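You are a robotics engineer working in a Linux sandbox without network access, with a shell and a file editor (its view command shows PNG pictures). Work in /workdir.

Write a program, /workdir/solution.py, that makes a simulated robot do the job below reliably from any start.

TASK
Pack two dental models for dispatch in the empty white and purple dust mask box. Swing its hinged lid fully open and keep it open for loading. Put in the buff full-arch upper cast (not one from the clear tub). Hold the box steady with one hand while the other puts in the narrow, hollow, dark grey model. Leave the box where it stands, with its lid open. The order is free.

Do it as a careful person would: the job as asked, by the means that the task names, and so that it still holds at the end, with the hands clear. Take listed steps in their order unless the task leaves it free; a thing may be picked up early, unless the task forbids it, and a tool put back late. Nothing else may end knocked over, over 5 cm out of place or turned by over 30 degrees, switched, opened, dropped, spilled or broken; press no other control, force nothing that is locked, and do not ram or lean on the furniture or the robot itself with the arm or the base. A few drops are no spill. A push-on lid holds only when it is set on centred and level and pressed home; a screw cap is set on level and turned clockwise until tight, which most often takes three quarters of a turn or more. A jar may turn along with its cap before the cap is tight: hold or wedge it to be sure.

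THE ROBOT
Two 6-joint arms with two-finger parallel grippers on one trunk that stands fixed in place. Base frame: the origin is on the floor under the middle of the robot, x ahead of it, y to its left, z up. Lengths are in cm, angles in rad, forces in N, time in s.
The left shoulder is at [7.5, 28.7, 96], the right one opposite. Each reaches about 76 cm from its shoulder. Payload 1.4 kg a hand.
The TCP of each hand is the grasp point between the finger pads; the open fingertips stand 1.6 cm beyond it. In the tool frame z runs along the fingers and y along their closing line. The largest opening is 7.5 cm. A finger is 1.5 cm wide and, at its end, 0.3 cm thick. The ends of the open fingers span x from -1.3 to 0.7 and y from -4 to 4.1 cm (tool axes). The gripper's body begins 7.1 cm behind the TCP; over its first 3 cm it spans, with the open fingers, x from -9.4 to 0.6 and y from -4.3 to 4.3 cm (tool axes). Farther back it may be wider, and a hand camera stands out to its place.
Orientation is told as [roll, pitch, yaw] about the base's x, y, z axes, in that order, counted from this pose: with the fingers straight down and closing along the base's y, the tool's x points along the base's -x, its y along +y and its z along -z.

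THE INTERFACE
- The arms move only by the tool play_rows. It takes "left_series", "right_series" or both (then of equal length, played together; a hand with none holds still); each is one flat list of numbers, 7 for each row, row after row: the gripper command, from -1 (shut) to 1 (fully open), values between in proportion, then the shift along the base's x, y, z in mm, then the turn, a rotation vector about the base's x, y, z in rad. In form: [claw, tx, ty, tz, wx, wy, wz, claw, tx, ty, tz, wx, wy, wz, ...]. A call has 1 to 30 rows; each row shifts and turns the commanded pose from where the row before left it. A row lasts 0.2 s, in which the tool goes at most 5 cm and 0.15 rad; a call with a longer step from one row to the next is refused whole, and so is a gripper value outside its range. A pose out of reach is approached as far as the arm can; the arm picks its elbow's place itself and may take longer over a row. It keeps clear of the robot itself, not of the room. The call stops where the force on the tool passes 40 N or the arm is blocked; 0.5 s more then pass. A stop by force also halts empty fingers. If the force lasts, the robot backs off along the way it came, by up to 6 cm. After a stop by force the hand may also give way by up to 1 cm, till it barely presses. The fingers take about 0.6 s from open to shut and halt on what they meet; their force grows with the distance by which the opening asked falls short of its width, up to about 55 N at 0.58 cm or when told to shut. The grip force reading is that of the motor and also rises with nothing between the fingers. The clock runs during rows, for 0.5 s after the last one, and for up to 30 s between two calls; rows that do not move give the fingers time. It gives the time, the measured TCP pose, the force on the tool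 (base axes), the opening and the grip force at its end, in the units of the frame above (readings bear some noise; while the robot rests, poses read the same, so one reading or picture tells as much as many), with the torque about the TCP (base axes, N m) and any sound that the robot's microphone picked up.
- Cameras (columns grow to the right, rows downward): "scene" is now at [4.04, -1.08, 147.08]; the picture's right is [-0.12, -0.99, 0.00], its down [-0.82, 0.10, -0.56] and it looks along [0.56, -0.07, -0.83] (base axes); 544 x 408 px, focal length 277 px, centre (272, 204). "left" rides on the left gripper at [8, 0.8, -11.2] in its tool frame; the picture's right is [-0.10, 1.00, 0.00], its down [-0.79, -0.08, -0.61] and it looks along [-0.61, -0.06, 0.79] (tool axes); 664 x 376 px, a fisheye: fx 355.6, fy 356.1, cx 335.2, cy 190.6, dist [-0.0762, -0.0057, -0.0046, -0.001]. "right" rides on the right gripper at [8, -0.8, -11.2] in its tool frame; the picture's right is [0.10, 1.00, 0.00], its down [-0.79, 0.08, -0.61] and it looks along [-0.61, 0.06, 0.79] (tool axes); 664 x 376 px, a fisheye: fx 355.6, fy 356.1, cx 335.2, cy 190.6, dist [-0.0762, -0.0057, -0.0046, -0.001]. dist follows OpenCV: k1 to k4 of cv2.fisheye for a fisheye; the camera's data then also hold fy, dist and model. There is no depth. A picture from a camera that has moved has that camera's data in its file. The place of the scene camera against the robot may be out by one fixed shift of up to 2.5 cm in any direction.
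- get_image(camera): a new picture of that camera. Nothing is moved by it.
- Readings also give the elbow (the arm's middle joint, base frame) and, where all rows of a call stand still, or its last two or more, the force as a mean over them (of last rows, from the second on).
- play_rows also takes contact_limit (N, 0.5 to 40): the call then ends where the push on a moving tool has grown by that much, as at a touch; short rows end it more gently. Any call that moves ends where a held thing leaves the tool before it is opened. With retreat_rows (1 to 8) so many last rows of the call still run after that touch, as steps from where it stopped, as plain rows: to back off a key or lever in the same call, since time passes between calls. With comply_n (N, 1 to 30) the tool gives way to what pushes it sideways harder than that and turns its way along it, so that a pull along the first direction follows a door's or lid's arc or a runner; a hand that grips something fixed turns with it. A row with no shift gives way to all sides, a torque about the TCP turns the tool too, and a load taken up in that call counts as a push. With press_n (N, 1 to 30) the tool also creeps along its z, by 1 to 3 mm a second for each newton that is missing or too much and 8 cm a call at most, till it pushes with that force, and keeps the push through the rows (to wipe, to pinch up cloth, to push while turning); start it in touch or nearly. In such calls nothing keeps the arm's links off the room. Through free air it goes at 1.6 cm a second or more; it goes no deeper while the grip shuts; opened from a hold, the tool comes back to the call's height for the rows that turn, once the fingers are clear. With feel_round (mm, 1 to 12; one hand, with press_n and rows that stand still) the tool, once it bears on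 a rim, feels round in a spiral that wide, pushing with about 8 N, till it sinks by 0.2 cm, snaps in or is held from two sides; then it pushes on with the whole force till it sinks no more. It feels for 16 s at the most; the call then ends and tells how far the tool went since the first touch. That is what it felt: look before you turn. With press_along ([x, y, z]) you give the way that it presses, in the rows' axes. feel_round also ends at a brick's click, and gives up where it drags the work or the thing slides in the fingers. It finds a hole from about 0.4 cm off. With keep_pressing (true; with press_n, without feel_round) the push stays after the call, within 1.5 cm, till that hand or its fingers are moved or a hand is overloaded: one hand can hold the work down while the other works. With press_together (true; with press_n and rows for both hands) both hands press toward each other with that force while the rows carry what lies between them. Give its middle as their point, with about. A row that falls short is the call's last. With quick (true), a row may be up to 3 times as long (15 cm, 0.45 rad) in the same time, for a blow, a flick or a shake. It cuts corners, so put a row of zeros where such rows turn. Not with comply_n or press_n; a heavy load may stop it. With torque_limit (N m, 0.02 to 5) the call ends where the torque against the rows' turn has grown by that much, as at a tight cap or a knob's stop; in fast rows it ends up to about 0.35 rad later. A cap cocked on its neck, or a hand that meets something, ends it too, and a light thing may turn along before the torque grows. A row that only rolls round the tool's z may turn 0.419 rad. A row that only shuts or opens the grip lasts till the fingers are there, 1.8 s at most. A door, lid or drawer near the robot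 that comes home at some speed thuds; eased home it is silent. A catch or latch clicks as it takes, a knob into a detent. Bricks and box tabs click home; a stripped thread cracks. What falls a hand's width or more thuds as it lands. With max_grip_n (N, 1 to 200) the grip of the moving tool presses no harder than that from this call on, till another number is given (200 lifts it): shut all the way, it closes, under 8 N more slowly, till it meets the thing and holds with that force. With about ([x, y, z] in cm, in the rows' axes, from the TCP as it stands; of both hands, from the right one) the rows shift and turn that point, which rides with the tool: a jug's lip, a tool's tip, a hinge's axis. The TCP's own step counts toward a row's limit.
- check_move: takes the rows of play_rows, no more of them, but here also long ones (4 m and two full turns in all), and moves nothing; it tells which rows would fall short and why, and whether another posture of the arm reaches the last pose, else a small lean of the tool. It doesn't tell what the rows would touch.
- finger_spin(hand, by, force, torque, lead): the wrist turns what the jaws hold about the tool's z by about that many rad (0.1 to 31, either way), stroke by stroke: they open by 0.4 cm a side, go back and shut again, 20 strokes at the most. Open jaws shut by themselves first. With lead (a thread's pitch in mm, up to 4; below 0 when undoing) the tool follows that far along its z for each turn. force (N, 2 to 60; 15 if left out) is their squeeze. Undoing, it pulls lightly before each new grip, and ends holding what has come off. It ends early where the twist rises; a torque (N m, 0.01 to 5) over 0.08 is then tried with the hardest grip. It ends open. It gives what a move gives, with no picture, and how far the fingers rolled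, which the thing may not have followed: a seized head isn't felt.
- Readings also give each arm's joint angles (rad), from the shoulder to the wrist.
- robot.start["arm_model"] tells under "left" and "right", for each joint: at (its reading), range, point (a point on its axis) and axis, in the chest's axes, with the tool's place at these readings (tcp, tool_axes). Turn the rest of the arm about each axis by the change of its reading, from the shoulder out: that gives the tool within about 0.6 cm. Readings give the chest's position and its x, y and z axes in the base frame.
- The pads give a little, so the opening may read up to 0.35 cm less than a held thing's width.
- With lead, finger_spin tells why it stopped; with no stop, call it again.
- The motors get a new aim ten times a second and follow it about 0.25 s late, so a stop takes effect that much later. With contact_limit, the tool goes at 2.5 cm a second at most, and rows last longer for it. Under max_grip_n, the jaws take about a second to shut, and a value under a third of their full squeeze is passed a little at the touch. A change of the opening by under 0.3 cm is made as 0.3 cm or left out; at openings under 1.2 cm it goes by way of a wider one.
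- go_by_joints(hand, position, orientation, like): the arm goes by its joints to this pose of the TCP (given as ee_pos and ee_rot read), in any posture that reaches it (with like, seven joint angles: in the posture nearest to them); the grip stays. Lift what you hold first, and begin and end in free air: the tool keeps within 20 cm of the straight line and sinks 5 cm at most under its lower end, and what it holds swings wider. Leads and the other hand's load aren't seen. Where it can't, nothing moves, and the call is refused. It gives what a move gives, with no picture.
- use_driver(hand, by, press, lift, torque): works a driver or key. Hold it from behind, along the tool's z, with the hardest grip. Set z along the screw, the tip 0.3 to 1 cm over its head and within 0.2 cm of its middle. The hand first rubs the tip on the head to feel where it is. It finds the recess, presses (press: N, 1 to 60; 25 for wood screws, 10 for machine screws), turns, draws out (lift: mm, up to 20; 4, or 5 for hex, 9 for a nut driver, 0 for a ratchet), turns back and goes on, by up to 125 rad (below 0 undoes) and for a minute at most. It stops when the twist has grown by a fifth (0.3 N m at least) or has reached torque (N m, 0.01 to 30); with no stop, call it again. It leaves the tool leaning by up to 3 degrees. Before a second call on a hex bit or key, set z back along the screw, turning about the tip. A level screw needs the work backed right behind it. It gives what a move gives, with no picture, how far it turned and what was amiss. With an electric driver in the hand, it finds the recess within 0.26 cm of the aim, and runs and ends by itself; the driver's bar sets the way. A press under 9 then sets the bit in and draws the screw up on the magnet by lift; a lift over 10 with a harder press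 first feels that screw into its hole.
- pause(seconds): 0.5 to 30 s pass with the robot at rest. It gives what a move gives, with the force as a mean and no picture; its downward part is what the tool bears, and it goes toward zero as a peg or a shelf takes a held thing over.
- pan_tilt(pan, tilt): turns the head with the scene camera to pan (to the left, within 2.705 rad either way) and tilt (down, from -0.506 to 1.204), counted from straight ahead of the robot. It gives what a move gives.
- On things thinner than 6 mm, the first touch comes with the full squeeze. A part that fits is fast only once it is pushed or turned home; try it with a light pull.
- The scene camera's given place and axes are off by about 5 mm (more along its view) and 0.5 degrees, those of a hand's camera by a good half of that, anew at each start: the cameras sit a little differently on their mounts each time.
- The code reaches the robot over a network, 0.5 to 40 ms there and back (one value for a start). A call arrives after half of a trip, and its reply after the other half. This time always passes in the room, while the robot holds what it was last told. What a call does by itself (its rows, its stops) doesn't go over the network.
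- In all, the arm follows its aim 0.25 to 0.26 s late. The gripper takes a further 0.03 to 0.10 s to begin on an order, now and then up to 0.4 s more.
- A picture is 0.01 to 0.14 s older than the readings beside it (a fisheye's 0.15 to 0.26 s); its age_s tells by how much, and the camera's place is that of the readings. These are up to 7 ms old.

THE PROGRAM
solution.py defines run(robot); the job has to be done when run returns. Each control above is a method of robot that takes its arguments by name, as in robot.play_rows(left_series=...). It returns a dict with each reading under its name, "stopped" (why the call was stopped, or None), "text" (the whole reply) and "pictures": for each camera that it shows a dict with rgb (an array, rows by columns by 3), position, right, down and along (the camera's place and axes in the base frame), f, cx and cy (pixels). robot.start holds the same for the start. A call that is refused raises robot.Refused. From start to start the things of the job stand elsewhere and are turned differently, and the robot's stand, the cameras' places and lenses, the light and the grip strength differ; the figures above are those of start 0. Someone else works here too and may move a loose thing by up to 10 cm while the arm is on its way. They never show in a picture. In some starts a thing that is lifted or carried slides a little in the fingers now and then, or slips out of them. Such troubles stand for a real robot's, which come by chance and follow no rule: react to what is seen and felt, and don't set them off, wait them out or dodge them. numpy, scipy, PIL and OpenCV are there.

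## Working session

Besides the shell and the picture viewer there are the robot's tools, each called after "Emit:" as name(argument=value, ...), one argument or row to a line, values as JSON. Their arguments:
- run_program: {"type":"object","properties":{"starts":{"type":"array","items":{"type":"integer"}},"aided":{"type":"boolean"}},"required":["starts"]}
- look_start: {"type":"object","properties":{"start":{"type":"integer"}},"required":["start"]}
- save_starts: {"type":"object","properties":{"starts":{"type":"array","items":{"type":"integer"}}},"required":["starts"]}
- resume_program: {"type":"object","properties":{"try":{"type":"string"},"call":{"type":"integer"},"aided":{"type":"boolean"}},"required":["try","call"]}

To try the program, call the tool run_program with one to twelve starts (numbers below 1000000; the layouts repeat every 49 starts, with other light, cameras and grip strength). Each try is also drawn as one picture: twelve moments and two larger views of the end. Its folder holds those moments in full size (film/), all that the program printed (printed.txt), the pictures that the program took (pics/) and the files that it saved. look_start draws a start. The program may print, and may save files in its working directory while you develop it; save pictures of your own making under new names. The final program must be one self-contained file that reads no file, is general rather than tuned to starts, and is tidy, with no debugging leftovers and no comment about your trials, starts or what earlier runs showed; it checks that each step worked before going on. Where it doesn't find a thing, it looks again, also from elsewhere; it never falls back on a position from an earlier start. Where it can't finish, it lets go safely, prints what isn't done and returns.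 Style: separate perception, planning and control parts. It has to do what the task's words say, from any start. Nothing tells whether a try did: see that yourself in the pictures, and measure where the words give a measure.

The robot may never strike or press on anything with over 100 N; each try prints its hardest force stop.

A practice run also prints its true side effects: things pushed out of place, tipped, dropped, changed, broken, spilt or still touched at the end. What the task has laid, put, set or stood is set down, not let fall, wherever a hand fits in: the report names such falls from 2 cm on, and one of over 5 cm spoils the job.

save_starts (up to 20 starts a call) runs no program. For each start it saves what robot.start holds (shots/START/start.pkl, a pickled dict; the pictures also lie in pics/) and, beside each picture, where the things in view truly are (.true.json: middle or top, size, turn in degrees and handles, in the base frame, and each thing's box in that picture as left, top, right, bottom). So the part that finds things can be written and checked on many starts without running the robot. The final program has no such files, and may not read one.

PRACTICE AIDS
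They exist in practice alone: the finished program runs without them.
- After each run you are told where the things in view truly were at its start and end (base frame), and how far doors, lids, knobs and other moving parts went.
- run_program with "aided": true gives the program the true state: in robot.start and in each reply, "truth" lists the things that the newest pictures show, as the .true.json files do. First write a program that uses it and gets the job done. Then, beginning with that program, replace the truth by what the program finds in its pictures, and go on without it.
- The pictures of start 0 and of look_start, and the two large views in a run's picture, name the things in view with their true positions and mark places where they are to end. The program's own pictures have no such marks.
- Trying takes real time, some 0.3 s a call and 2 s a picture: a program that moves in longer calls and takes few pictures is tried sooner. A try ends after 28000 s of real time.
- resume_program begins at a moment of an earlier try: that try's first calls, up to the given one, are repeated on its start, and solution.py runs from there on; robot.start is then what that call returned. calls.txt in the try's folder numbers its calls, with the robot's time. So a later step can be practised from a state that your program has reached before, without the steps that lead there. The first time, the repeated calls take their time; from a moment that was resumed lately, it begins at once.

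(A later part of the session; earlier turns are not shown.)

```bash
cd /workdir && ls && wc -l src/*.py && cat src/e_job.py
```

```text
build.py
carve.py
crop.py
dev
dry.py
edit.py
fits.pkl
fr.py
grid.py
hulls.pkl
kin0.py
lg.sh
lib.py
loft.py
loft_c.pkl
loft_m.pkl
mont.py
mounts.pkl
offs.pkl
pics
pu.py
runs
shots
snapm.py
solution.py
src
src_bak1
src_bak2
src_bak3
src_bak4
src_bak5
start0
t_b2.py
t_b3.py
t_cal.py
t_cal2.py
t_cr.py
t_end.py
t_fall.py
t_fing.py
t_fit.py
t_h2.py
t_hit.py
t_in.py
t_j.py
t_j2.py
t_j3.py
t_jl.py
t_jl2.py
t_kf.py
t_kf2.py
t_lid.py
t_lid2.py
t_lid3.py
t_lid4.py
t_lidstat.py
t_m.py
t_mount.py
t_off.py
t_off2.py
t_off3.py
t_off4.py
t_p2.py
t_p3.py
t_plan.py
t_re.py
t_roles.py
t_self.py
t_snap.py
t_th.py
t_top.py
t_x.py
tab.py
tex0.py
v
   371 src/a_geom.py
   471 src/b_see.py
   202 src/b_things.py
   635 src/c_plan.py
   124 src/d_control.py
   486 src/e_job.py
  2289 total

# =====================================================================================
# The job
# =====================================================================================

PARK = {side: posture(side, (np.array([20.0, 48 * sign, 105]), tool_axes(0.9 * sign, 0.2, 0, 0)))
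        for side, sign in zip(SIDES, (1, -1))}
HEAD_AIMS = ((0.0, 0.85), (0.3, 0.75), (-0.3, 0.95))
HEAD_PLAY = np.diag([1.3] * 3 + [0.006] * 3) ** 2
GRIP_FORCE = {CAST: 38, MODEL: 19}
SQUEEZE = {ACROSS: 0.5, ENDWISE: 0.8}
BARELY_AJAR, WELL_AJAR = 0.22, 0.35
EMPTY_GAP = 0.7
GREATEST_FALL = 4.5
MOST_STEPS = 24


class Worker:
    """What is known of the bench, and the ways to move over it and to look at it."""

    def __init__(self, robot):
        self.body = Body(robot)
        self.rng = np.random.default_rng(0)
        self.box, self.clutter, self.things = None, None, {}
        self.handled, self.packed, self.lost, self.released = set(), set(), set(), {}
        self.calibrated, self.head_offset, self.overview = False, NO_OFFSET, None
        self.open_enough = LID_STOP - np.radians(1.5)
        self.gaps = dict.fromkeys(SIDES, FULL_GAP)
        self.loads = dict.fromkeys(SIDES)

    def room(self):
        return Room(self.box, {side: bias.local for side, bias in self.body.biases.items()}, dict(self.things),
                    self.clutter, {side: (self.body.joints(side), self.gaps[side]) for side in SIDES})

    # ------------------------------------------------------------ moving

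    def travel(self, side, goal):
        """Take an arm to a posture by a clear way."""
        start = self.body.joints(side)
        if np.abs(goal - start).max() > 0.04:
            way, cost = plan_path(self.room(), side, start, goal, self.gaps[side], self.rng, self.loads[side])
            if cost > 15:
                raise Setback(f"no clear way for the {side} arm")
            self.body.follow({side: way})

    def glide(self, goals, pace=1.0, free=True):
        """Take hands straight to poses."""
        ways = {}
        for side, goal in goals.items():
            here = self.body.pose(side)
            shares = np.linspace(0, 1, 5)[:, None]
            ways[side] = posture(side, (here[0] + shares * (goal[0] - here[0]),
                                        rotation(shares * turn_between(here[1], goal[1])) @ here[1]))
            ways[side][0] = self.body.joints(side)
        self.body.follow(ways, pace, free)

    def held_back(self, side, move, step):
        return (tip_of(self.body.pose(side)) - tip_of(move.at(step))) @ move.out

    def descend(self, side, move, steps, near=1.4):
        """Come in along a move by stages, each of which makes up for the error of the one before.

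        The hand may be held up within near cm of the move's end.
        """
        def reached(step):
            self.glide({side: move.at(step)})
            return self.held_back(side, move, step) < 0.8

        if not all(reached(step) or reached(step) for step in steps) and self.held_back(side, move, 0.0) > near:
            raise Setback(f"something is in the way of the {side} hand")

    def bear_on(self, moves, firmness):
        """Creep in along moves until each hand is held back by so many cm; give the steps that they were sent to."""
        def held_back(side):
            return self.held_back(side, moves[side], steps[side])

        steps = dict.fromkeys(moves, 0.6)
        wanted = {side: firmness + np.clip(held_back(side), 0, 0.5) for side in moves}
        while loose := [side for side in moves if held_back(side) < wanted[side] and steps[side] > -1.7]:
            steps.update({side: steps[side] - 0.3 for side in loose})
            self.body.follow({side: [posture(side, moves[side].at(steps[side] + back)) for back in (0.3, 0.0)]
                              for side in loose}, free=False)
        return steps

    def open_to(self, gaps):
        gaps = {side: gap for side, gap in gaps.items() if gap != self.gaps[side]}
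        if gaps:
            self.body.set_gap(gaps)
            self.gaps.update(gaps)

    def park(self):
        if self.box is None:
            self.body.follow({side: [self.body.joints(side), PARK[side]] for side in SIDES})
        for side in sorted(SIDES, key=lambda side: -self.body.pose(side)[0][2]) if self.box else ():
            self.travel(side, PARK[side])
        for bias in self.body.biases.values():
            bias.local = bias.overall

    def go_look(self, side, target, distance, **wishes):
        pose, _ = plan_look(self.room(), side, target, distance, self.gaps[side], self.rng, **wishes)
        self.travel(side, posture(side, pose))

    # ------------------------------------------------------------ looking

    def look(self, side):
        """A new view of a hand's camera, and the hand's offset in it."""
        view = self.body.view(side)
        return view, self.body.biases[side].offset(view)

    def map_bench(self, view):
        """Find the models that are still to be packed, and the clutter, in a picture of the head camera."""
        top = Top(view, self.head_offset, self.box, (22, -62), (98, 66), 0.2)
        for shape in (CAST, MODEL):
            find = None if shape in self.packed else top.best_find(shape, self.box, shape in self.handled)
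            if find:
                self.things[shape] = find.pose
        self.clutter = top.clutter(self.box, self.things)

    def spot_box(self, lids):
        """Search the whole bench for the box with the head camera, turning the head if need be."""
        for aim in HEAD_AIMS:
            self.body.turn_head(*aim)
            view = self.body.view("scene")
            sighting = search_box(view, self.head_offset, lids)
            if sighting:
                return view, sighting.box
        raise Setback("the box is not to be seen")

    def calibrate(self):
        """Find the shut box, and measure by it how the arms and the head truly lie against their readings."""
        view, box = self.spot_box([0.0])
        self.box = replace(box, lid=0.0)
        self.map_bench(view)
        views = {}
        for side in SIDES:
            self.go_look(side, self.box.middle, 28)
            views[side] = self.body.view(side)
            self.park()
        sightings = align_hands(views, {side: self.body.biases[side].expect(views[side]) for side in SIDES}, self.box)
        view = self.body.view("scene")
        box = replace(sightings["left"].box, lid=0.0)
        overview = BoxFitter(view).fit(box, (0.01, 0.03, 0.002), NO_OFFSET, HEAD_PLAY)
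        if not all(sighting.borne_out(LIKELY) for sighting in (overview, *sightings.values())):
            raise Setback("the cameras do not agree on the box")
        self.box, self.head_offset, self.calibrated = box, overview.offset, True
        for side, sighting in sightings.items():
            self.body.biases[side].take_in(views[side], sighting)
        self.map_bench(view)

    def survey(self):
        """Measure the box, its lid and what lies on the bench anew with the head camera."""
        view = self.body.view("scene")
        sighting = track_box(view, self.head_offset, self.box)
        if not sighting:
            view, box = self.spot_box([0.0, 0.6, LID_STOP])
            sighting = track_box(view, self.head_offset, box)
        if not sighting:
            raise Setback("the box was lost from sight")
        self.overview = view
        self.move_box(sighting.box)
        self.map_bench(view)

    def move_box(self, box):
        """Take note of the box's new pose; what is packed goes with it."""
        change = compose(box.pose, inverse(self.box.pose))
        self.things.update({shape: compose(change, self.things[shape]) for shape in self.packed})
        self.box = replace(box, lid=LID_STOP if box.lid > self.open_enough else max(box.lid, 0.0))

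    def fit_bias(self, side, view, spread=(0.01, 0.001, 0.04)):
        """Sight the box in a hand's picture, and refit the arm's bias to it if the sighting is sure."""
        bias = self.body.biases[side]
        sighting = BoxFitter(view).fit(self.box, spread, *bias.expect(view), 3)
        if sighting.borne_out(SURE):
            bias.take_in(view, sighting)
        return sighting

    def sight_box(self, side, nudged=False):
        """Measure a hand against the box, which may have been nudged; where its camera can't tell, ask the head."""
        sighting = close = self.fit_bias(side, self.body.view(side), (0.5, 0.06, 0.04) if nudged else (0.01, 0.001, 0.04))
        if not close.borne_out(SURE):
            sighting = BoxFitter(self.body.view("scene")).fit(self.box, (0.5, 0.05, 0.04), self.head_offset)
        if sighting.borne_out(SURE):
            self.move_box(replace(sighting.box, lid=LID_STOP) if self.box.lid == LID_STOP else sighting.box)
        elif not (close.borne_out(LIKELY) or sighting.borne_out(LIKELY)):
            raise Setback("the box is not where it was")

    def sight_lid(self, side):
        view = self.body.view(side)
        angle = lid_angle(view, self.body.biases[side].expect(view), self.overview, self.head_offset, self.box)
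        self.box = replace(self.box, lid=angle)
        self.sight_box(side)

    def sight_thing(self, side, shape, middle, least_fit=0.68):
        """Whether a hand's camera sees a thing on the bench round a place."""
        top = Top(*self.look(side), self.box, middle[:2] - 20, middle[:2] + 20, 0.12)
        finds = [find for find in top.finds(shape, shape in self.handled)
                 if find.fit > least_fit and find.in_sight > 0.55 and np.linalg.norm(find.pose[0] - middle) < 15]
        if finds:
            self.things[shape] = finds[0].pose
        return bool(finds)

    def sight_closely(self, side, shape):
        """Whether a hand that is about to take a thing sees it where it should be."""
        find = Sheet.facing(*self.look(side), self.box, self.things[shape][0]).refind(shape, self.things[shape])
        if not find or find.fit < 0.68 or find.in_sight < 0.5 or np.linalg.norm(find.pose[0] - self.things[shape][0]) > 2.5:
            return False
        self.things[shape] = find.pose
        return True

    def sight_in_box(self, side, shape):
        """Whether a hand's camera sees a thing lie in the box."""
        view, middle = self.body.view(side), self.box.middle[:2]
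        self.fit_bias(side, view)
        finds = Top(view, self.body.biases[side].offset(view), self.box, middle - 18, middle + 18, 0.12, True).finds(shape, True)
        if not finds or finds[0].fit < 0.4:
            return False
        if shape not in self.things or (finds[0].fit > 0.8 and finds[0].in_sight > 0.5):
            self.things[shape] = finds[0].pose
        self.packed.add(shape)
        return True

    def look_into_box(self, side, shape, along):
        self.go_look(side, carried(self.box.pose, np.array([along, 0.0, 2.0])), 24, past_box=True)
        return self.sight_in_box(side, shape)

    def search(self, shape):
        """Look for a missing thing: in the box, with the head turned, then all round the box with the hands.

        One that was let go inside the box and is nowhere to be seen lies hidden there.
        """
        for side in SIDES:
            if any(self.look_into_box(side, shape, along) for along in (-4.5, 4.5)):
                return
            self.park()
        for aim in HEAD_AIMS[::-1]:
            self.body.turn_head(*aim)
            self.map_bench(self.body.view("scene"))
        if shape in self.things:
            return
        for side, sign in zip(SIDES, (1, -1)):
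            for step in ((5, 14), (-14, 5), (-8, 25)):
                middle = self.box.middle + [step[0], sign * step[1], Shape.MIDDLE - RIM / 2]
                self.go_look(side, middle, 28, past_box=True)
                if self.sight_thing(side, shape, middle, 0.75):
                    return
            self.park()
        if shape in self.released:
            self.things[shape] = compose(self.box.pose, self.released[shape])
            self.packed.add(shape)
        else:
            self.lost.add(shape)


class Job(Worker):
    """The steps of the job, each tried again after a setback."""

    def __init__(self, robot):
        super().__init__(robot)
        self.exits, self.sources = dict.fromkeys(SIDES), dict.fromkeys(SIDES)
        self.cracks = dict.fromkeys(SQUEEZE, 0)

    # ------------------------------------------------------------ the lid

    def crack_lid(self):
        """Lift the lid a little way between the shut fingers of both hands."""
        crack = plan_crack(self.room(), self.rng, self.cracks)

        def moves(angle, away=0.0):
            return {side: Move(shifted(contact.following(self.box.lid, angle), away * contact.away),
                               -contact.press).on(self.box.pose) for side, contact in crack.contacts.items()}

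        def poses(step, angle, away=0.0):
            return {side: move.at(step) for side, move in moves(angle, away).items()}

        self.open_to(dict.fromkeys(SIDES, 0.0))
        for side in SIDES:
            self.travel(side, posture(side, poses(1.4, self.box.lid, 1.2)[side]))
            self.sight_box(side)
        self.exits = {side: self.box.pose[1] @ (contact.away - contact.press) for side, contact in crack.contacts.items()}
        for step, away in ((1.4, 0.4), (1.1, 0.1), (0.6, 0.0)):
            self.glide(poses(step, self.box.lid, away))
        steps = self.bear_on(moves(self.box.lid), SQUEEZE[crack.edges] + 0.15 * min(self.cracks[crack.edges], 2))
        self.cracks[crack.edges] += 1
        lifts = {side: [posture(side, poses(steps[side], angle)[side]) for angle in np.linspace(self.box.lid, crack.angle, 7)]
                 for side in SIDES}
        self.body.follow(lifts, 0.9, free=False)
        self.body.follow({side: [lifts[side][-1], posture(side, pose)] for side, pose in poses(1.2, crack.angle, 0.8).items()}, 0.7)
        self.exits = dict.fromkeys(SIDES)
        self.box = replace(self.box, lid=crack.angle)

    def swing_lid(self, stroke):
        """Push the lid from below toward its stop. One that a full stroke moves no further stands at its stop."""
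        side, before = stroke.side, self.box.lid

        def joints(pose):
            return posture(side, compose(self.box.pose, pose))

        self.travel(side, joints(stroke.entry))
        way = [joints(pose) for pose in stroke.poses]
        for part in (way[:1], way[1:-2], way[-2:], [joints(stroke.leave)]):
            self.body.follow({side: [self.body.joints(side), *part]}, 0.8)
        self.box = replace(self.box, lid=min(stroke.angle, LID_STOP))
        if stroke.angle > LID_STOP and before > LID_STOP - np.radians(12):
            self.open_enough = before - np.radians(2)

    def open_lid(self):
        """Swing the lid if a finger gets under it and a close look bears out its angle, and else crack it."""
        for _ in range(3):
            angle = self.box.lid
            stroke = plan_stroke(self.room(), self.rng) if angle > BARELY_AJAR else None
            if not stroke or (stroke.cost > 1.2 and angle < WELL_AJAR):
                return self.crack_lid()
            self.open_to({stroke.side: 0.0})
            self.go_look(stroke.side, self.box.middle + 3 * UP, 26, toward=self.box.pose[1] @ stroke.entry[1])
            self.sight_lid(stroke.side)
            if abs(self.box.lid - angle) < 0.08:
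                return self.swing_lid(stroke)
            self.park()
        raise Setback("the cameras do not agree on the lid")

    # ------------------------------------------------------------ the models

    def grasp(self, roles, shape, end):
        """Shut the fingers on a thing where it lies, and give the plan by which it was taken."""
        side, transfer, expected = roles.side, roles.transfer, self.things[shape][0]
        for _ in range(2):
            self.open_to({side: FULL_GAP})
            self.go_look(side, expected, 22, past_box=True)
            if not self.sight_thing(side, shape, expected):
                del self.things[shape]
                raise Setback(f"the {shape.name} is not to be seen where it was")
            if np.linalg.norm(self.things[shape][0] - expected) > 4.5:
                raise Setback(f"the {shape.name} has been moved")
            transfer = plan_transfer(self.room().holding(OTHER[side], roles.hold), side, shape, self.rng, end, transfer)
            self.open_to({side: shape.gap})
            self.travel(side, posture(side, transfer.pick.on(self.things[shape]).at(5.3)))
            if self.sight_closely(side, shape):
                break
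        self.handled.add(shape)
        move = self.sources[side] = transfer.pick.on(self.things[shape])
        self.exits[side] = 4.5 * move.out
        self.descend(side, move, (4.3, 3.2, 1.9, 0.8, 0.2))
        self.glide({side: shifted(move.pose, -0.3 * UP)}, free=False)
        self.body.set_gap({side: 0.0}, GRIP_FORCE[shape], 3)
        if abs(self.body.gap(side) - transfer.width) > 1.2:
            raise Setback(f"the fingers did not shut well on the {shape.name}")
        return transfer

    def lift(self, side, shape, transfer):
        self.gaps[side], self.loads[side] = release_gap(self.body.gap(side)), carried(transfer.held, shape.skin)
        self.exits[side] = 4.5 * UP
        del self.things[shape]
        self.released.pop(shape, None)
        self.leave(side)
        self.check_grip(side, shape)

    def feel_for_load(self, side, load):
        """Shut the fingers gently, and note whether they hold this load or nothing."""
        self.body.set_gap({side: 0.0}, min(GRIP_FORCE.values()), 5)
        self.loads[side] = load
        if self.body.gap(side) < EMPTY_GAP:
            self.loads[side], self.gaps[side] = None, 0.0

    def check_grip(self, side, shape):
        if self.body.gap(side) < EMPTY_GAP:
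            raise Setback(f"the {shape.name} is not in the fingers")

    def place(self, side, shape, transfer):
        """Set a held thing down in the box and draw the fingers out."""
        self.travel(side, posture(side, transfer.place.on(self.box.pose).at(8.0)))
        self.check_grip(side, shape)
        self.sight_box(side, nudged=shape is MODEL)
        move = transfer.place.on(self.box.pose)
        self.exits[side] = 8.0 * move.out
        self.descend(side, move, (7.0, 5.8, 4.2, 2.6, 1.1, 0.0), np.clip(GREATEST_FALL - transfer.fall, 1.0, 2.6))
        self.check_grip(side, shape)
        load, self.loads[side] = self.loads[side], None
        self.leave(side)
        self.feel_for_load(side, load)
        if self.loads[side] is not None:
            raise Setback(f"the {shape.name} did not leave the fingers")
        position, axes = compose(move.pose, transfer.held)
        self.things[shape] = position - UP * transfer.fall, axes
        self.released[shape] = compose(inverse(self.box.pose), self.things[shape])

    def put_back(self, side):
        """Set a held thing down where it was taken from."""
        move = self.sources[side]
        self.travel(side, posture(side, shifted(move.pose, 4.5 * UP)))
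        for height in (2.0, 0.2):
            self.glide({side: shifted(move.pose, height * UP)})
        self.loads[side], self.gaps[side], self.exits[side] = None, min(self.gaps[side] + 1.0, FULL_GAP), 4.5 * move.out
        self.leave(side)

    def steady(self, side, hold):
        """Pinch a wall of the box, or press on its rim."""
        self.open_to({side: hold.gap})
        self.travel(side, posture(side, hold.move.on(self.box.pose).at(4.5)))
        self.sight_box(side)
        move = hold.move.on(self.box.pose)
        self.exits[side] = 4.0 * move.out
        if hold.gap:
            self.descend(side, move, (3.6, 2.5, 1.1, 0.0))
            self.body.set_gap({side: 0.0}, 6, 3)
            self.glide({side: shifted(move.pose, -0.5 * UP)}, free=False)
        else:
            self.descend(side, move, (3.0, 1.6, 0.6), 2.2)
            self.bear_on({side: move}, 0.6)

    def leave(self, side):
        """Draw a hand back from what it touches, letting go unless it carries a thing."""
        step, self.exits[side] = self.exits[side], None
        if step is not None:
            if self.loads[side] is None:
                self.body.set_gap({side: self.gaps[side]})
            self.glide({side: shifted(self.body.pose(side), step)})

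    def pack(self, shape):
        """Put a thing into the box and see that it lies there. The cast leaves the model its end of the box."""
        end = 0
        if shape is CAST and MODEL in self.things:
            later = plan_roles(self.room().without(CAST), MODEL, self.rng, True).transfer
            end = -np.sign(compose(later.place.pose, later.held)[0][0])
        roles = plan_roles(self.room(), shape, self.rng, shape is MODEL, end)
        side = roles.side
        steady_first = roles.hold and bars_the_holder(self.room(), roles, shape, self.rng)
        if steady_first:
            self.steady(OTHER[side], roles.hold)
        transfer = self.grasp(roles, shape, end)
        if roles.hold and not steady_first:
            self.steady(OTHER[side], roles.hold)
        self.lift(side, shape, transfer)
        self.place(side, shape, transfer)
        self.sight_in_box(side, shape)
        self.leave(OTHER[side])
        self.look_into_box(side, shape, np.clip(self.released[shape][0][0], -5, 5))
        if shape not in self.packed:
            del self.things[shape]

    # ------------------------------------------------------------ the whole

    def undone(self):
        lid = [] if self.box and self.box.lid == LID_STOP else ["open the lid"]
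        return lid + [f"put in the {shape.name}" for shape in (CAST, MODEL) if shape not in self.packed]

    def next_step(self):
        """The step that is due, or None."""
        if self.box.lid < LID_STOP:
            return self.open_lid
        for shape in (CAST, MODEL):
            if shape in self.things and shape not in self.packed:
                return partial(self.pack, shape)
            if shape not in self.packed | self.lost:
                return partial(self.search, shape)
        return None

    def stand_back(self):
        """Set down what is still held, let go of the box and take both arms out of the picture."""
        for side in sorted(SIDES, key=lambda side: self.loads[side] is None):
            if self.loads[side] is not None:
                self.feel_for_load(side, self.loads[side])
            self.leave(side)
            if self.loads[side] is not None:
                self.put_back(side)
        self.park()

    def run(self):
        for steps_left in range(MOST_STEPS, -1, -1):
            try:
                self.stand_back()
                if self.calibrated:
                    self.survey()
                else:
                    self.calibrate()
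                step = self.next_step()
                if not (step and steps_left):
                    break
                step()
            except (Setback, self.body.robot.Refused) as setback:
                print("Setback:", setback)
        for part in self.undone():
            print("Not done:", part)


def run(robot):
    Job(robot).run()
```

```bash
cd /workdir && cat src/d_control.py
```

```text
# =====================================================================================
# Control: the arms follow ways in joint space, each joint led by its friction
# =====================================================================================

JOINT_FRICTION = np.radians([0.16, 0.0, 0.29, 0.22, 0.26, 0.2])
FRICTION_PER_CM_OF_REACH = np.radians([0.0, 0.0125, 0.0, 0.0, 0.0, 0.0])
ROWS_PER_CALL = 30


class Setback(Exception):
    """A step did not work out."""


class Arm:
    """What one arm was last told, and how its joints trail that. Its joint angles are as the motors read them."""

    def __init__(self, side, joints):
        self.side, self.claw = side, 1.0
        self.restart(joints)

    def restart(self, joints):
        self.aim, self.heading = joints, np.zeros(6)

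    def lead(self, joints):
        """How far the command must be ahead of the joints for them to get there."""
        reach = np.linalg.norm((pose_at(self.side, joints)[0] - SHOULDER[self.side])[:2])
        return (JOINT_FRICTION + FRICTION_PER_CM_OF_REACH * reach) * self.heading

    def rows(self, way):
        """One row for each posture of a way after its first."""
        aims, passed = [self.aim], way[0]
        for joints in way[1:]:
            moved = np.abs(joints - passed) > 0.002
            self.heading, passed = np.where(moved, np.sign(joints - passed), self.heading), np.where(moved, joints, passed)
            aims.append(joints + self.lead(joints))
        self.aim = aims[-1]
        places, axes = pose_at(self.side, np.array(aims))
        return np.hstack([10 * np.diff(places, axis=0), turn_between(axes[:-1], axes[1:])])

    def learn(self, joints):
        """Correct the record of the command by where a free motion came to rest."""
        self.aim = (self.aim + joints + self.lead(joints)) / 2


class Body:
    """The robot's arms, grippers and cameras. Its joints and poses are the true ones, as far as they are known."""

    def __init__(self, robot):
        self.robot, self.reading = robot, robot.start
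        self.arms = {side: Arm(side, self.read_joints(side)) for side in SIDES}
        self.biases = {side: Bias(side) for side in SIDES}
        self.mounts = {}

    def read_joints(self, side):
        return np.delete(np.array(self.reading[f"{side}_joint angles"], float), 2)

    def joints(self, side):
        return self.read_joints(side) + self.biases[side].local

    def pose(self, side):
        return pose_at(side, self.joints(side))

    def gap(self, side):
        return float(self.reading[f"{side}_finger_gap"])

    def view(self, camera):
        picture = self.robot.get_image(camera=camera)["pictures"][camera]
        arms = [arm_bulk(side, self.joints(side), round(self.gap(side))) for side in SIDES if side != camera]
        if camera not in SIDES:
            return View(picture, arms)
        tool = (np.array(self.reading[f"{camera}_ee_pos"], float),
                Rotation.from_euler("xyz", self.reading[f"{camera}_ee_rot"]).as_matrix() @ FINGERS_DOWN)
        hand = tool, self.read_joints(camera), self.gap(camera)
        if camera not in self.mounts:
            self.mounts[camera] = mount_shift(View(picture, arms, *hand))
        return View(picture, arms, *hand, self.mounts[camera])

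    def turn_head(self, pan, tilt):
        self.reading = self.robot.pan_tilt(pan=pan, tilt=tilt)

    def _play(self, rows, **options):
        """Play rows of the hands together, splitting any that is too long. A stop resets the commands of both."""
        longest = np.max([np.maximum(np.linalg.norm(part[:, :3], axis=1) / 48, np.linalg.norm(part[:, 3:], axis=1) / 0.145)
                          for part in rows.values()], 0)
        pieces = np.maximum(np.ceil(longest), 1).astype(int)
        series = {side: np.insert((part / pieces[:, None]).repeat(pieces, 0), 0, self.arms[side].claw, axis=1)
                  for side, part in rows.items()}
        for begin in range(0, pieces.sum(), ROWS_PER_CALL):
            call = {f"{side}_series": part[begin:begin + ROWS_PER_CALL].ravel().tolist() for side, part in series.items()}
            self.reading = self.robot.play_rows(**call, **options)
            if self.reading["stopped"]:
                break
        astray = any(np.abs(self.arms[side].aim - self.read_joints(side)).max() > 0.2 for side in rows)
        if self.reading["stopped"] or astray:
            for side in SIDES if self.reading["stopped"] else rows:
                self.arms[side].restart(self.read_joints(side))
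            raise Setback(self.reading["stopped"] or "an arm fell short of its aim")

    def follow(self, ways, pace=3.5, free=True):
        """Move along ways given as equally many postures for each side, at a pace in cm a row, gently at both ends."""
        knots = np.arange(len(next(iter(ways.values()))))
        fine = np.linspace(0, knots[-1], 40 * knots[-1] + 1)

        def postures(side, at):
            return np.stack([np.interp(at, knots, column) for column in np.array(ways[side]).T], 1)

        travel = np.zeros(len(fine) - 1)
        for side in ways:
            place, axes = pose_at(side, postures(side, fine))
            travel = np.max([travel, np.linalg.norm(np.diff(place, axis=0), axis=1),
                             28 * np.linalg.norm(turn_between(axes[:-1], axes[1:]), axis=1)], 0)
        done = np.cumsum(travel)
        effort = np.concatenate([[0], np.cumsum(travel / np.minimum(pace, 0.6 + 0.3 * np.minimum(done, done[-1] - done)) + 1e-9)])
        at = np.interp(np.linspace(0, effort[-1], int(effort[-1]) + 2), effort, fine)
        self._play({side: self.arms[side].rows(postures(side, np.append(at, at[-1])) - self.biases[side].local) for side in ways})
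        for side in ways if free else ():
            self.arms[side].learn(self.read_joints(side))

    def set_gap(self, gaps, force=200, rows=2):
        """Open or shut fingers to these gaps, pressing no harder than force."""
        for side, gap in gaps.items():
            self.arms[side].claw = 2 * gap / FULL_GAP - 1
        self._play({side: np.zeros((rows, 6)) for side in gaps}, max_grip_n=force)
```

```bash
cd /workdir && sed -n 1,330p src/c_plan.py
```

```text
# =====================================================================================
# Planning: poses and paths are found by search; a cost of 1 is the edge of what is sound
# =====================================================================================

AXES_LOW, AXES_HIGH = [-0.5, -1.2, -2.0], [1.6, 1.2, 2.0]
PAD_SPOT = np.array([-0.7, 0.0, 0.6])
PINCH_GAP = 2.8

# The top edges of the box: outward normal, distance from the middle, half length.
EDGES = {"front": (np.array([0.0, -1, 0]), HALF_WIDTH, HALF_LENGTH), "hinge": (np.array([0.0, 1, 0]), HALF_WIDTH, HALF_LENGTH),
         "head": (np.array([1.0, 0, 0]), HALF_LENGTH, HALF_WIDTH), "foot": (np.array([-1.0, 0, 0]), HALF_LENGTH, HALF_WIDTH)}
ACROSS, ENDWISE = ("front", "hinge"), ("head", "foot")

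# A lid that is squeezed endwise creeps down in the fingers, so they rise more steeply than its arc.
LIFT_GAIN = {ACROSS: np.ones(3), ENDWISE: np.array([1.0, 0.55, 1.3])}

# The long edges of the shut fingers: where each begins at the tip, and its direction.
TIP_CORNERS, _BEHIND = (np.array([(x, sign * thick, z) for x in (low, high) for sign in (-1, 1)])
                        for z, low, high, thick in FINGER[[0, 2]])
FINGER_LINES = unit(_BEHIND - TIP_CORNERS)


def shortfall(value, wanted, least):
    """0 where a value is as wanted, 1 where it is just bearable, and rising steeply beyond."""
    share = np.maximum((wanted - value) / (wanted - least), 0)
    return np.minimum(share, 1) ** 2 + 12 * np.maximum(share - 1, 0)


def angle_between(a, b):
    return np.arccos(np.clip((unit(a) * unit(b)).sum(-1), -1, 1))


def shifted(pose, step):
    return pose[0] + step, pose[1]


def stacked(poses):
    return np.concatenate([pose[0] for pose in poses]), np.concatenate([pose[1] for pose in poses])


def first(pose):
    return pose[0][0], pose[1][0]


def repeated(pose, count=1):
    return np.broadcast_to(pose[0], (count, 3)), np.broadcast_to(pose[1], (count, 3, 3))


@dataclass(frozen=True)
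class Move:
    """A pose at which the fingers do their work, and the straight way out from it."""
    pose: tuple
    out: np.ndarray

    def at(self, step):
        return shifted(self.pose, step * self.out)

    def on(self, frame):
        """The same move seen from outside the frame that it is given in."""
        return Move(compose(frame, self.pose), frame[1] @ self.out)


class Search:
    """Differential evolution. The trial maps rows of parameters to their costs and what they stand for."""

    def __init__(self, trial, low, high, rng, size=64, seeds=()):
        self.trial, self.low, self.high, self.rng = trial, np.array(low, float), np.array(high, float), rng
        rows = np.vstack([rng.uniform(low, high, (6 * size, len(low))), *seeds])
        costs = np.concatenate([trial(part)[0] for part in np.array_split(rows, 6)])
        best = np.argsort(costs)[:size]
        self.rows, self.costs = rows[best], costs[best]

    @property
    def cost(self):
        return float(self.costs.min())

    def advance(self, rounds, enough=0.0):
        rng, size = self.rng, len(self.rows)
        for _ in range(rounds):
            if self.cost < enough:
                break
            leaders = self.rows[np.argsort(self.costs)[rng.integers(0, size // 6, size)]]
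            one, two = self.rows[rng.integers(0, size, (2, size))]
            rows = self.rows + rng.uniform(0.3, 0.9, (size, 1)) * (leaders - self.rows + one - two)
            rows = np.where(rng.random(rows.shape) < rng.uniform(0.5, 1.0, (size, 1)), rows, self.rows)
            rows = (self.rows + np.clip(2 * rows - self.rows, 2 * self.low - self.rows, 2 * self.high - self.rows)) / 2
            costs = self.trial(rows)[0]
            better = costs < self.costs
            self.rows[better], self.costs[better] = rows[better], costs[better]
        return self

    def result(self):
        return self.trial(self.rows[[np.argmin(self.costs)]])[1](self.cost)


def best_of(searches, rounds):
    """Run the searches side by side, drop the worse half again and again, and give the winner's result."""
    while True:
        searches = sorted((search.advance(rounds) for search in searches), key=lambda search: search.cost)
        if len(searches) == 1:
            return searches[0].result()
        searches = searches[:len(searches) // 2]


@dataclass(frozen=True)
class Room:
    """What the planner knows: the box, each arm's joint biases, loose things, other clutter and resting arms."""
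    box: Box
    biases: dict
    things: dict
    clutter: Field = None
    arms: dict = None

    def without(self, shape):
        return replace(self, things={other: pose for other, pose in self.things.items() if other is not shape})

    def axes(self, side, target, angles):
        """Tool axes for lean, sway and roll as seen from the shoulder toward a target."""
        away = target - SHOULDER[side]
        return tool_axes(np.arctan2(away[..., 1], away[..., 0]), *angles.T)

    def holding(self, side, hold):
        """The room once an arm has taken up a hold of the box, if there is one."""
        if hold is None:
            return self
        return replace(self, arms={**self.arms, side: (posture(side, hold.move.on(self.box.pose).pose), hold.gap)})

    def reach(self, side, pose):
        """The joint angles for poses, and what their nearness to the arm's limits costs."""
        joints, spare = joints_for(side, pose)
        read = joints - self.biases[side]
        room = np.minimum(read - JOINT_LOW, JOINT_HIGH - read).min(-1)
        return joints, shortfall(spare, 1.5, 0.25) + shortfall(room, 0.2, 0.05)

    def distances(self, locate, lid):
        """The distances of points to each obstacle; locate gives their coordinates in any frame."""
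        point = locate((np.zeros(3), np.eye(3)))
        found = {"bench": point[2] - BENCH_Z, "walls": walls_distance(*locate(self.box.pose)),
                 "trunk": np.maximum.reduce([point[0] - TRUNK_FRONT, np.abs(point[1]) - TRUNK_HALF_WIDTH, point[2] - TRUNK_TOP]),
                 "lid": lid_distance(*locate(compose(self.box.pose, lid_pose(lid))))}
        if self.clutter:
            found["clutter"] = self.clutter(*point)
        found.update((shape, shape.field(*locate(pose))) for shape, pose in self.things.items())
        return found

    def distances_of(self, points, lid=None):
        return self.distances(lambda frame: np.moveaxis(carried(inverse(frame), points), -1, 0),
                              self.box.lid if lid is None else lid)

    def gaps(self, pose, cloud, lid=None):
        """The gaps between the balls of a cloud, at many poses, and each obstacle."""
        found = self.distances(lambda frame: coordinates(compose(inverse(frame), pose), cloud.centres),
                               self.box.lid if lid is None else lid)
        return {name: distance - cloud.radii for name, distance in found.items()}

    def arm_gap(self, side, joints, gap, lid=None):
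        """The least gap from the forearm to the room, and from the arm to the other arm, less its margin."""
        found = self.distances_of(arm_balls(arm_chain(side, joints)[1]), lid)
        least = np.min([(distance - ARM_RADII).min(1) for name, distance in found.items() if name != "trunk"], 0)
        if self.arms:
            other = arm_bulk(OTHER[side], *self.arms[OTHER[side]])
            least = np.minimum(least, apart(arm_bulk(side, joints, gap), other) - 1.0)
        return least

    def cost(self, side, pose, gap, wanted=1.0, least=0.4, cloud=None, lid=None, touch=None):
        """What poses cost for reach and closeness. touch maps an obstacle to the tool z beyond which it may be met."""
        cloud = cloud or hand_cloud(gap)
        joints, cost = self.reach(side, pose)
        gaps = self.gaps(pose, cloud, lid)
        for name, z in (touch or {}).items():
            gaps[name] = gaps[name] + 9 * (cloud.centres[:, 2] > z)
        gaps["bench"] += np.where(cloud.centres[:, 2] > 0, 0.4, 0).astype(np.float32)
        return cost + crowding(gaps, wanted, least) + shortfall(self.arm_gap(side, joints, gap, lid), wanted + 0.7, least)


def crowding(gaps, wanted, least):
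    near = np.minimum.reduce(list(gaps.values()))
    return shortfall(near.min(1), wanted, least) + 0.2 * np.maximum(least - near, 0).sum(1)


def apart(one, other):
    """The least gap between two sets of balls."""
    a, b = np.float32(one[0]), np.float32(other[0])
    squares = (a * a).sum(-1)[..., :, None] + (b * b).sum(-1)[..., None, :] - 2 * a @ transposed(b)
    return (np.sqrt(np.maximum(squares, 0)) - np.float32(one[1][:, None] + other[1])).min((-1, -2))


def over_poses(costs, count):
    """Join the costs of several poses of each of count candidates."""
    costs = costs.reshape(-1, count)
    return costs.max(0) + 0.3 * costs.mean(0)


# ---------------------------------------------------------------- free motion

def plan_path(room, side, start, goal, gap, rng, load=None):
    """Joint angles along a clear way between two postures, and its cost."""
    cloud = hand_cloud(gap, 1.5)
    cloud = cloud if load is None else cloud.joined(load)

    def clearance(joints):
        pose = pose_at(side, joints)
        near = np.minimum.reduce(list(room.gaps(pose, cloud).values()))
        return np.minimum(near.min(1), room.arm_gap(side, joints, gap)), pose[0]

    end_gaps, ends = clearance(np.array([start, goal]))

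    def judge(joints):
        gaps, places = clearance(joints.reshape(-1, 6))
        wanted = (end_gaps - 0.15 + 0.35 * np.linalg.norm(places[:, None] - ends, axis=-1)).min(1).clip(None, 2.5)
        cost = shortfall(gaps - wanted, 0, -0.15 - 0.4 * np.maximum(wanted, 0)) + shortfall(places[:, 0], 17, 12)
        cost += shortfall(joints.reshape(-1, 6)[:, 2], 0.41, 0.36)
        travel = np.linalg.norm(np.diff(places.reshape(joints.shape[:2] + (3,)), axis=1), axis=-1)
        return over_poses(cost.reshape(len(joints), -1).T, len(joints)), travel.sum(1)

    def through(knots, count):
        shares = ((np.arange(count) + 1) / count)[:, None]
        legs = knots[:, :-1, None] + shares * np.diff(knots, axis=1)[:, :, None]
        return legs.reshape(len(knots), -1, 6)

    def trial(rows, count):
        vias = np.clip(np.array([start, goal]) + rows.reshape(-1, 2, 6),
                       JOINT_LOW + room.biases[side] + 0.04, JOINT_HIGH + room.biases[side] - 0.04)
        knots = np.concatenate([np.broadcast_to(start, (len(rows), 1, 6)), vias, np.broadcast_to(goal, (len(rows), 1, 6))], 1)
        cost, travel = judge(through(knots, count))
        return cost + 0.004 * travel + 0.1 * np.abs(np.diff(knots, axis=1)).sum((1, 2)), lambda _: knots[0]

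    best = judge(through(np.array([[start, goal]]), 60))[0][0], np.array([start, goal])
    for count, scale in ((8, 0.25), (14, 0.5), (20, 0.9)):
        if best[0] < 0.3:
            break
        search = Search(lambda rows: trial(rows, count), [-scale] * 12, [scale] * 12, rng, 36,
                        [rng.normal(size=(40, 12)) * scale / 4])
        knots = search.advance(40).result()
        best = min(best, (judge(through(knots[None], 40))[0][0], knots), key=lambda pair: pair[0])
    return best[1], best[0]


def plan_look(room, side, target, distance, gap, rng, toward=None, past_box=False):
    """A pose from which the hand's camera sees a target just above the fingers, and its cost.

    With past_box, neither the walls nor the lid may come into the line of sight.
    """
    cloud = hand_cloud(gap, 1.5)

    def trial(rows):
        raised, aside, farther = rows[:, 3:].T
        axes = room.axes(side, target, rows[:, :3])
        sight = unit(np.stack([np.sin(raised - LENS_TILT), aside, np.cos(raised - LENS_TILT)], 1))
        pose = target - turned(axes, LENS + sight * distance * farther[:, None]), axes
        cost = room.cost(side, pose, gap, 3.5, 1.5, cloud) + shortfall(-turned(axes, sight)[:, 2], 0.75, 0.3)
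        cost += 2 * (farther - 1) ** 2 + 8 * (raised - 0.22) ** 2 + aside ** 2
        cost += 0.05 * (rows[:, 1:3] ** 2).sum(1) if toward is None else 0.3 * ((axes - toward) ** 2).sum((1, 2))
        if past_box:
            reaches = np.arange(1.0, 22)
            found = room.distances_of(target - turned(axes, sight)[:, None] * reaches[:, None])
            cost += shortfall(np.minimum(found["walls"], found["lid"]), 2.8, 1.0).mean(1) * 3
        return cost, lambda total: (first(pose), total)

    low, high = AXES_LOW + [0.1, -0.5, 0.8], AXES_HIGH + [0.35, 0.5, 1.7]
    return Search(trial, low, high, rng, 48).advance(40).result()


# ---------------------------------------------------------------- the lid

def edge_point(name, along):
    """Points on a top edge of the box; along runs with the box's x or y."""
    normal, distance, _ = EDGES[name]
    return normal * distance + np.abs(normal[[1, 0, 2]]) * along[:, None] + UP * (RIM + CARD)


def lean_on_edge(point, normal, axes, depth):
    """Lay the shut fingers across a level edge with their tip some depth below it, on the normal's side.

    Gives the pose, how far the touching face leans from upright over the edge, and the cost of a poor overlap.
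    """
    corners, lines = TIP_CORNERS @ transposed(axes), FINGER_LINES @ transposed(axes)
    below = (depth + turned(axes, TIP)[:, 2])[:, None] - corners[..., 2]
    runs = below / np.maximum(lines[..., 2], 0.1)
    crossings = corners + runs[..., None] * lines
    pick = np.arange(len(axes)), np.argmin(crossings @ normal, 1)
    slope = np.arctan2(-lines[pick] @ normal, lines[pick][:, 2])
    cost = shortfall(below[pick], 1.2, 0.6) + shortfall(runs[pick], 1.6, 0.9) + shortfall(runs[pick], 2.8, 4.0)
    return (point - crossings[pick], axes), slope, cost


@dataclass(frozen=True)
class Contact:
    """Shut fingers on an edge of the box (box frame): their pose, the place they touch, and how they press and let go."""
    pose: tuple
    point: np.ndarray
    press: np.ndarray
    away: np.ndarray
    gain: np.ndarray

    def following(self, begin, angle):
        """The pose of fingers that have met the lid at one angle and taken it along to another."""
        shut = self.point - lid_pose(0.0)[0]
        met, taken = (turned(lid_pose(lid)[1], shut) for lid in (begin, angle))
        return shifted(self.pose, met - shut + self.gain * (taken - met))


@dataclass(frozen=True)
class Crack:
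    """The pair of edges that is squeezed, each hand's contact, and the angle that they lift the lid to."""
    edges: tuple
    contacts: dict
    angle: float
    cost: float


def plan_crack(room, rng, failures):
    """Both hands squeeze the top of the shut box between them and lift the lid by friction.

    The lid slips less when squeezed across than endwise; failures counts how often each has slipped.
    """
    room = replace(room, arms=None)
    to_box = inverse(room.box.pose)

    def trial(pair, order, rows):
        angle, by_ends, edges = rows[:, 0], pair == ENDWISE, dict(zip(SIDES, pair[::order]))
        own = dict(zip(SIDES, (rows[:, 1:7], rows[:, 7:])))
        points = {side: edge_point(edges[side], own[side][:, 0] * (EDGES[edges[side]][2] - 0.7)) for side in SIDES}
        cost, contacts, bulks = shortfall(angle, 0.7, 0.3) * 0.5 + 3.2 * by_ends + 2.5 * failures[pair], {}, []
        for side in SIDES:
            _, depth, down = own[side][:, :3].T
            normal, point = EDGES[edges[side]][0], points[side]
            axes = to_box[1] @ room.axes(side, carried(room.box.pose, point), own[side][:, 3:])
            pose, slope, overlap = lean_on_edge(point, normal, axes, depth)
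```

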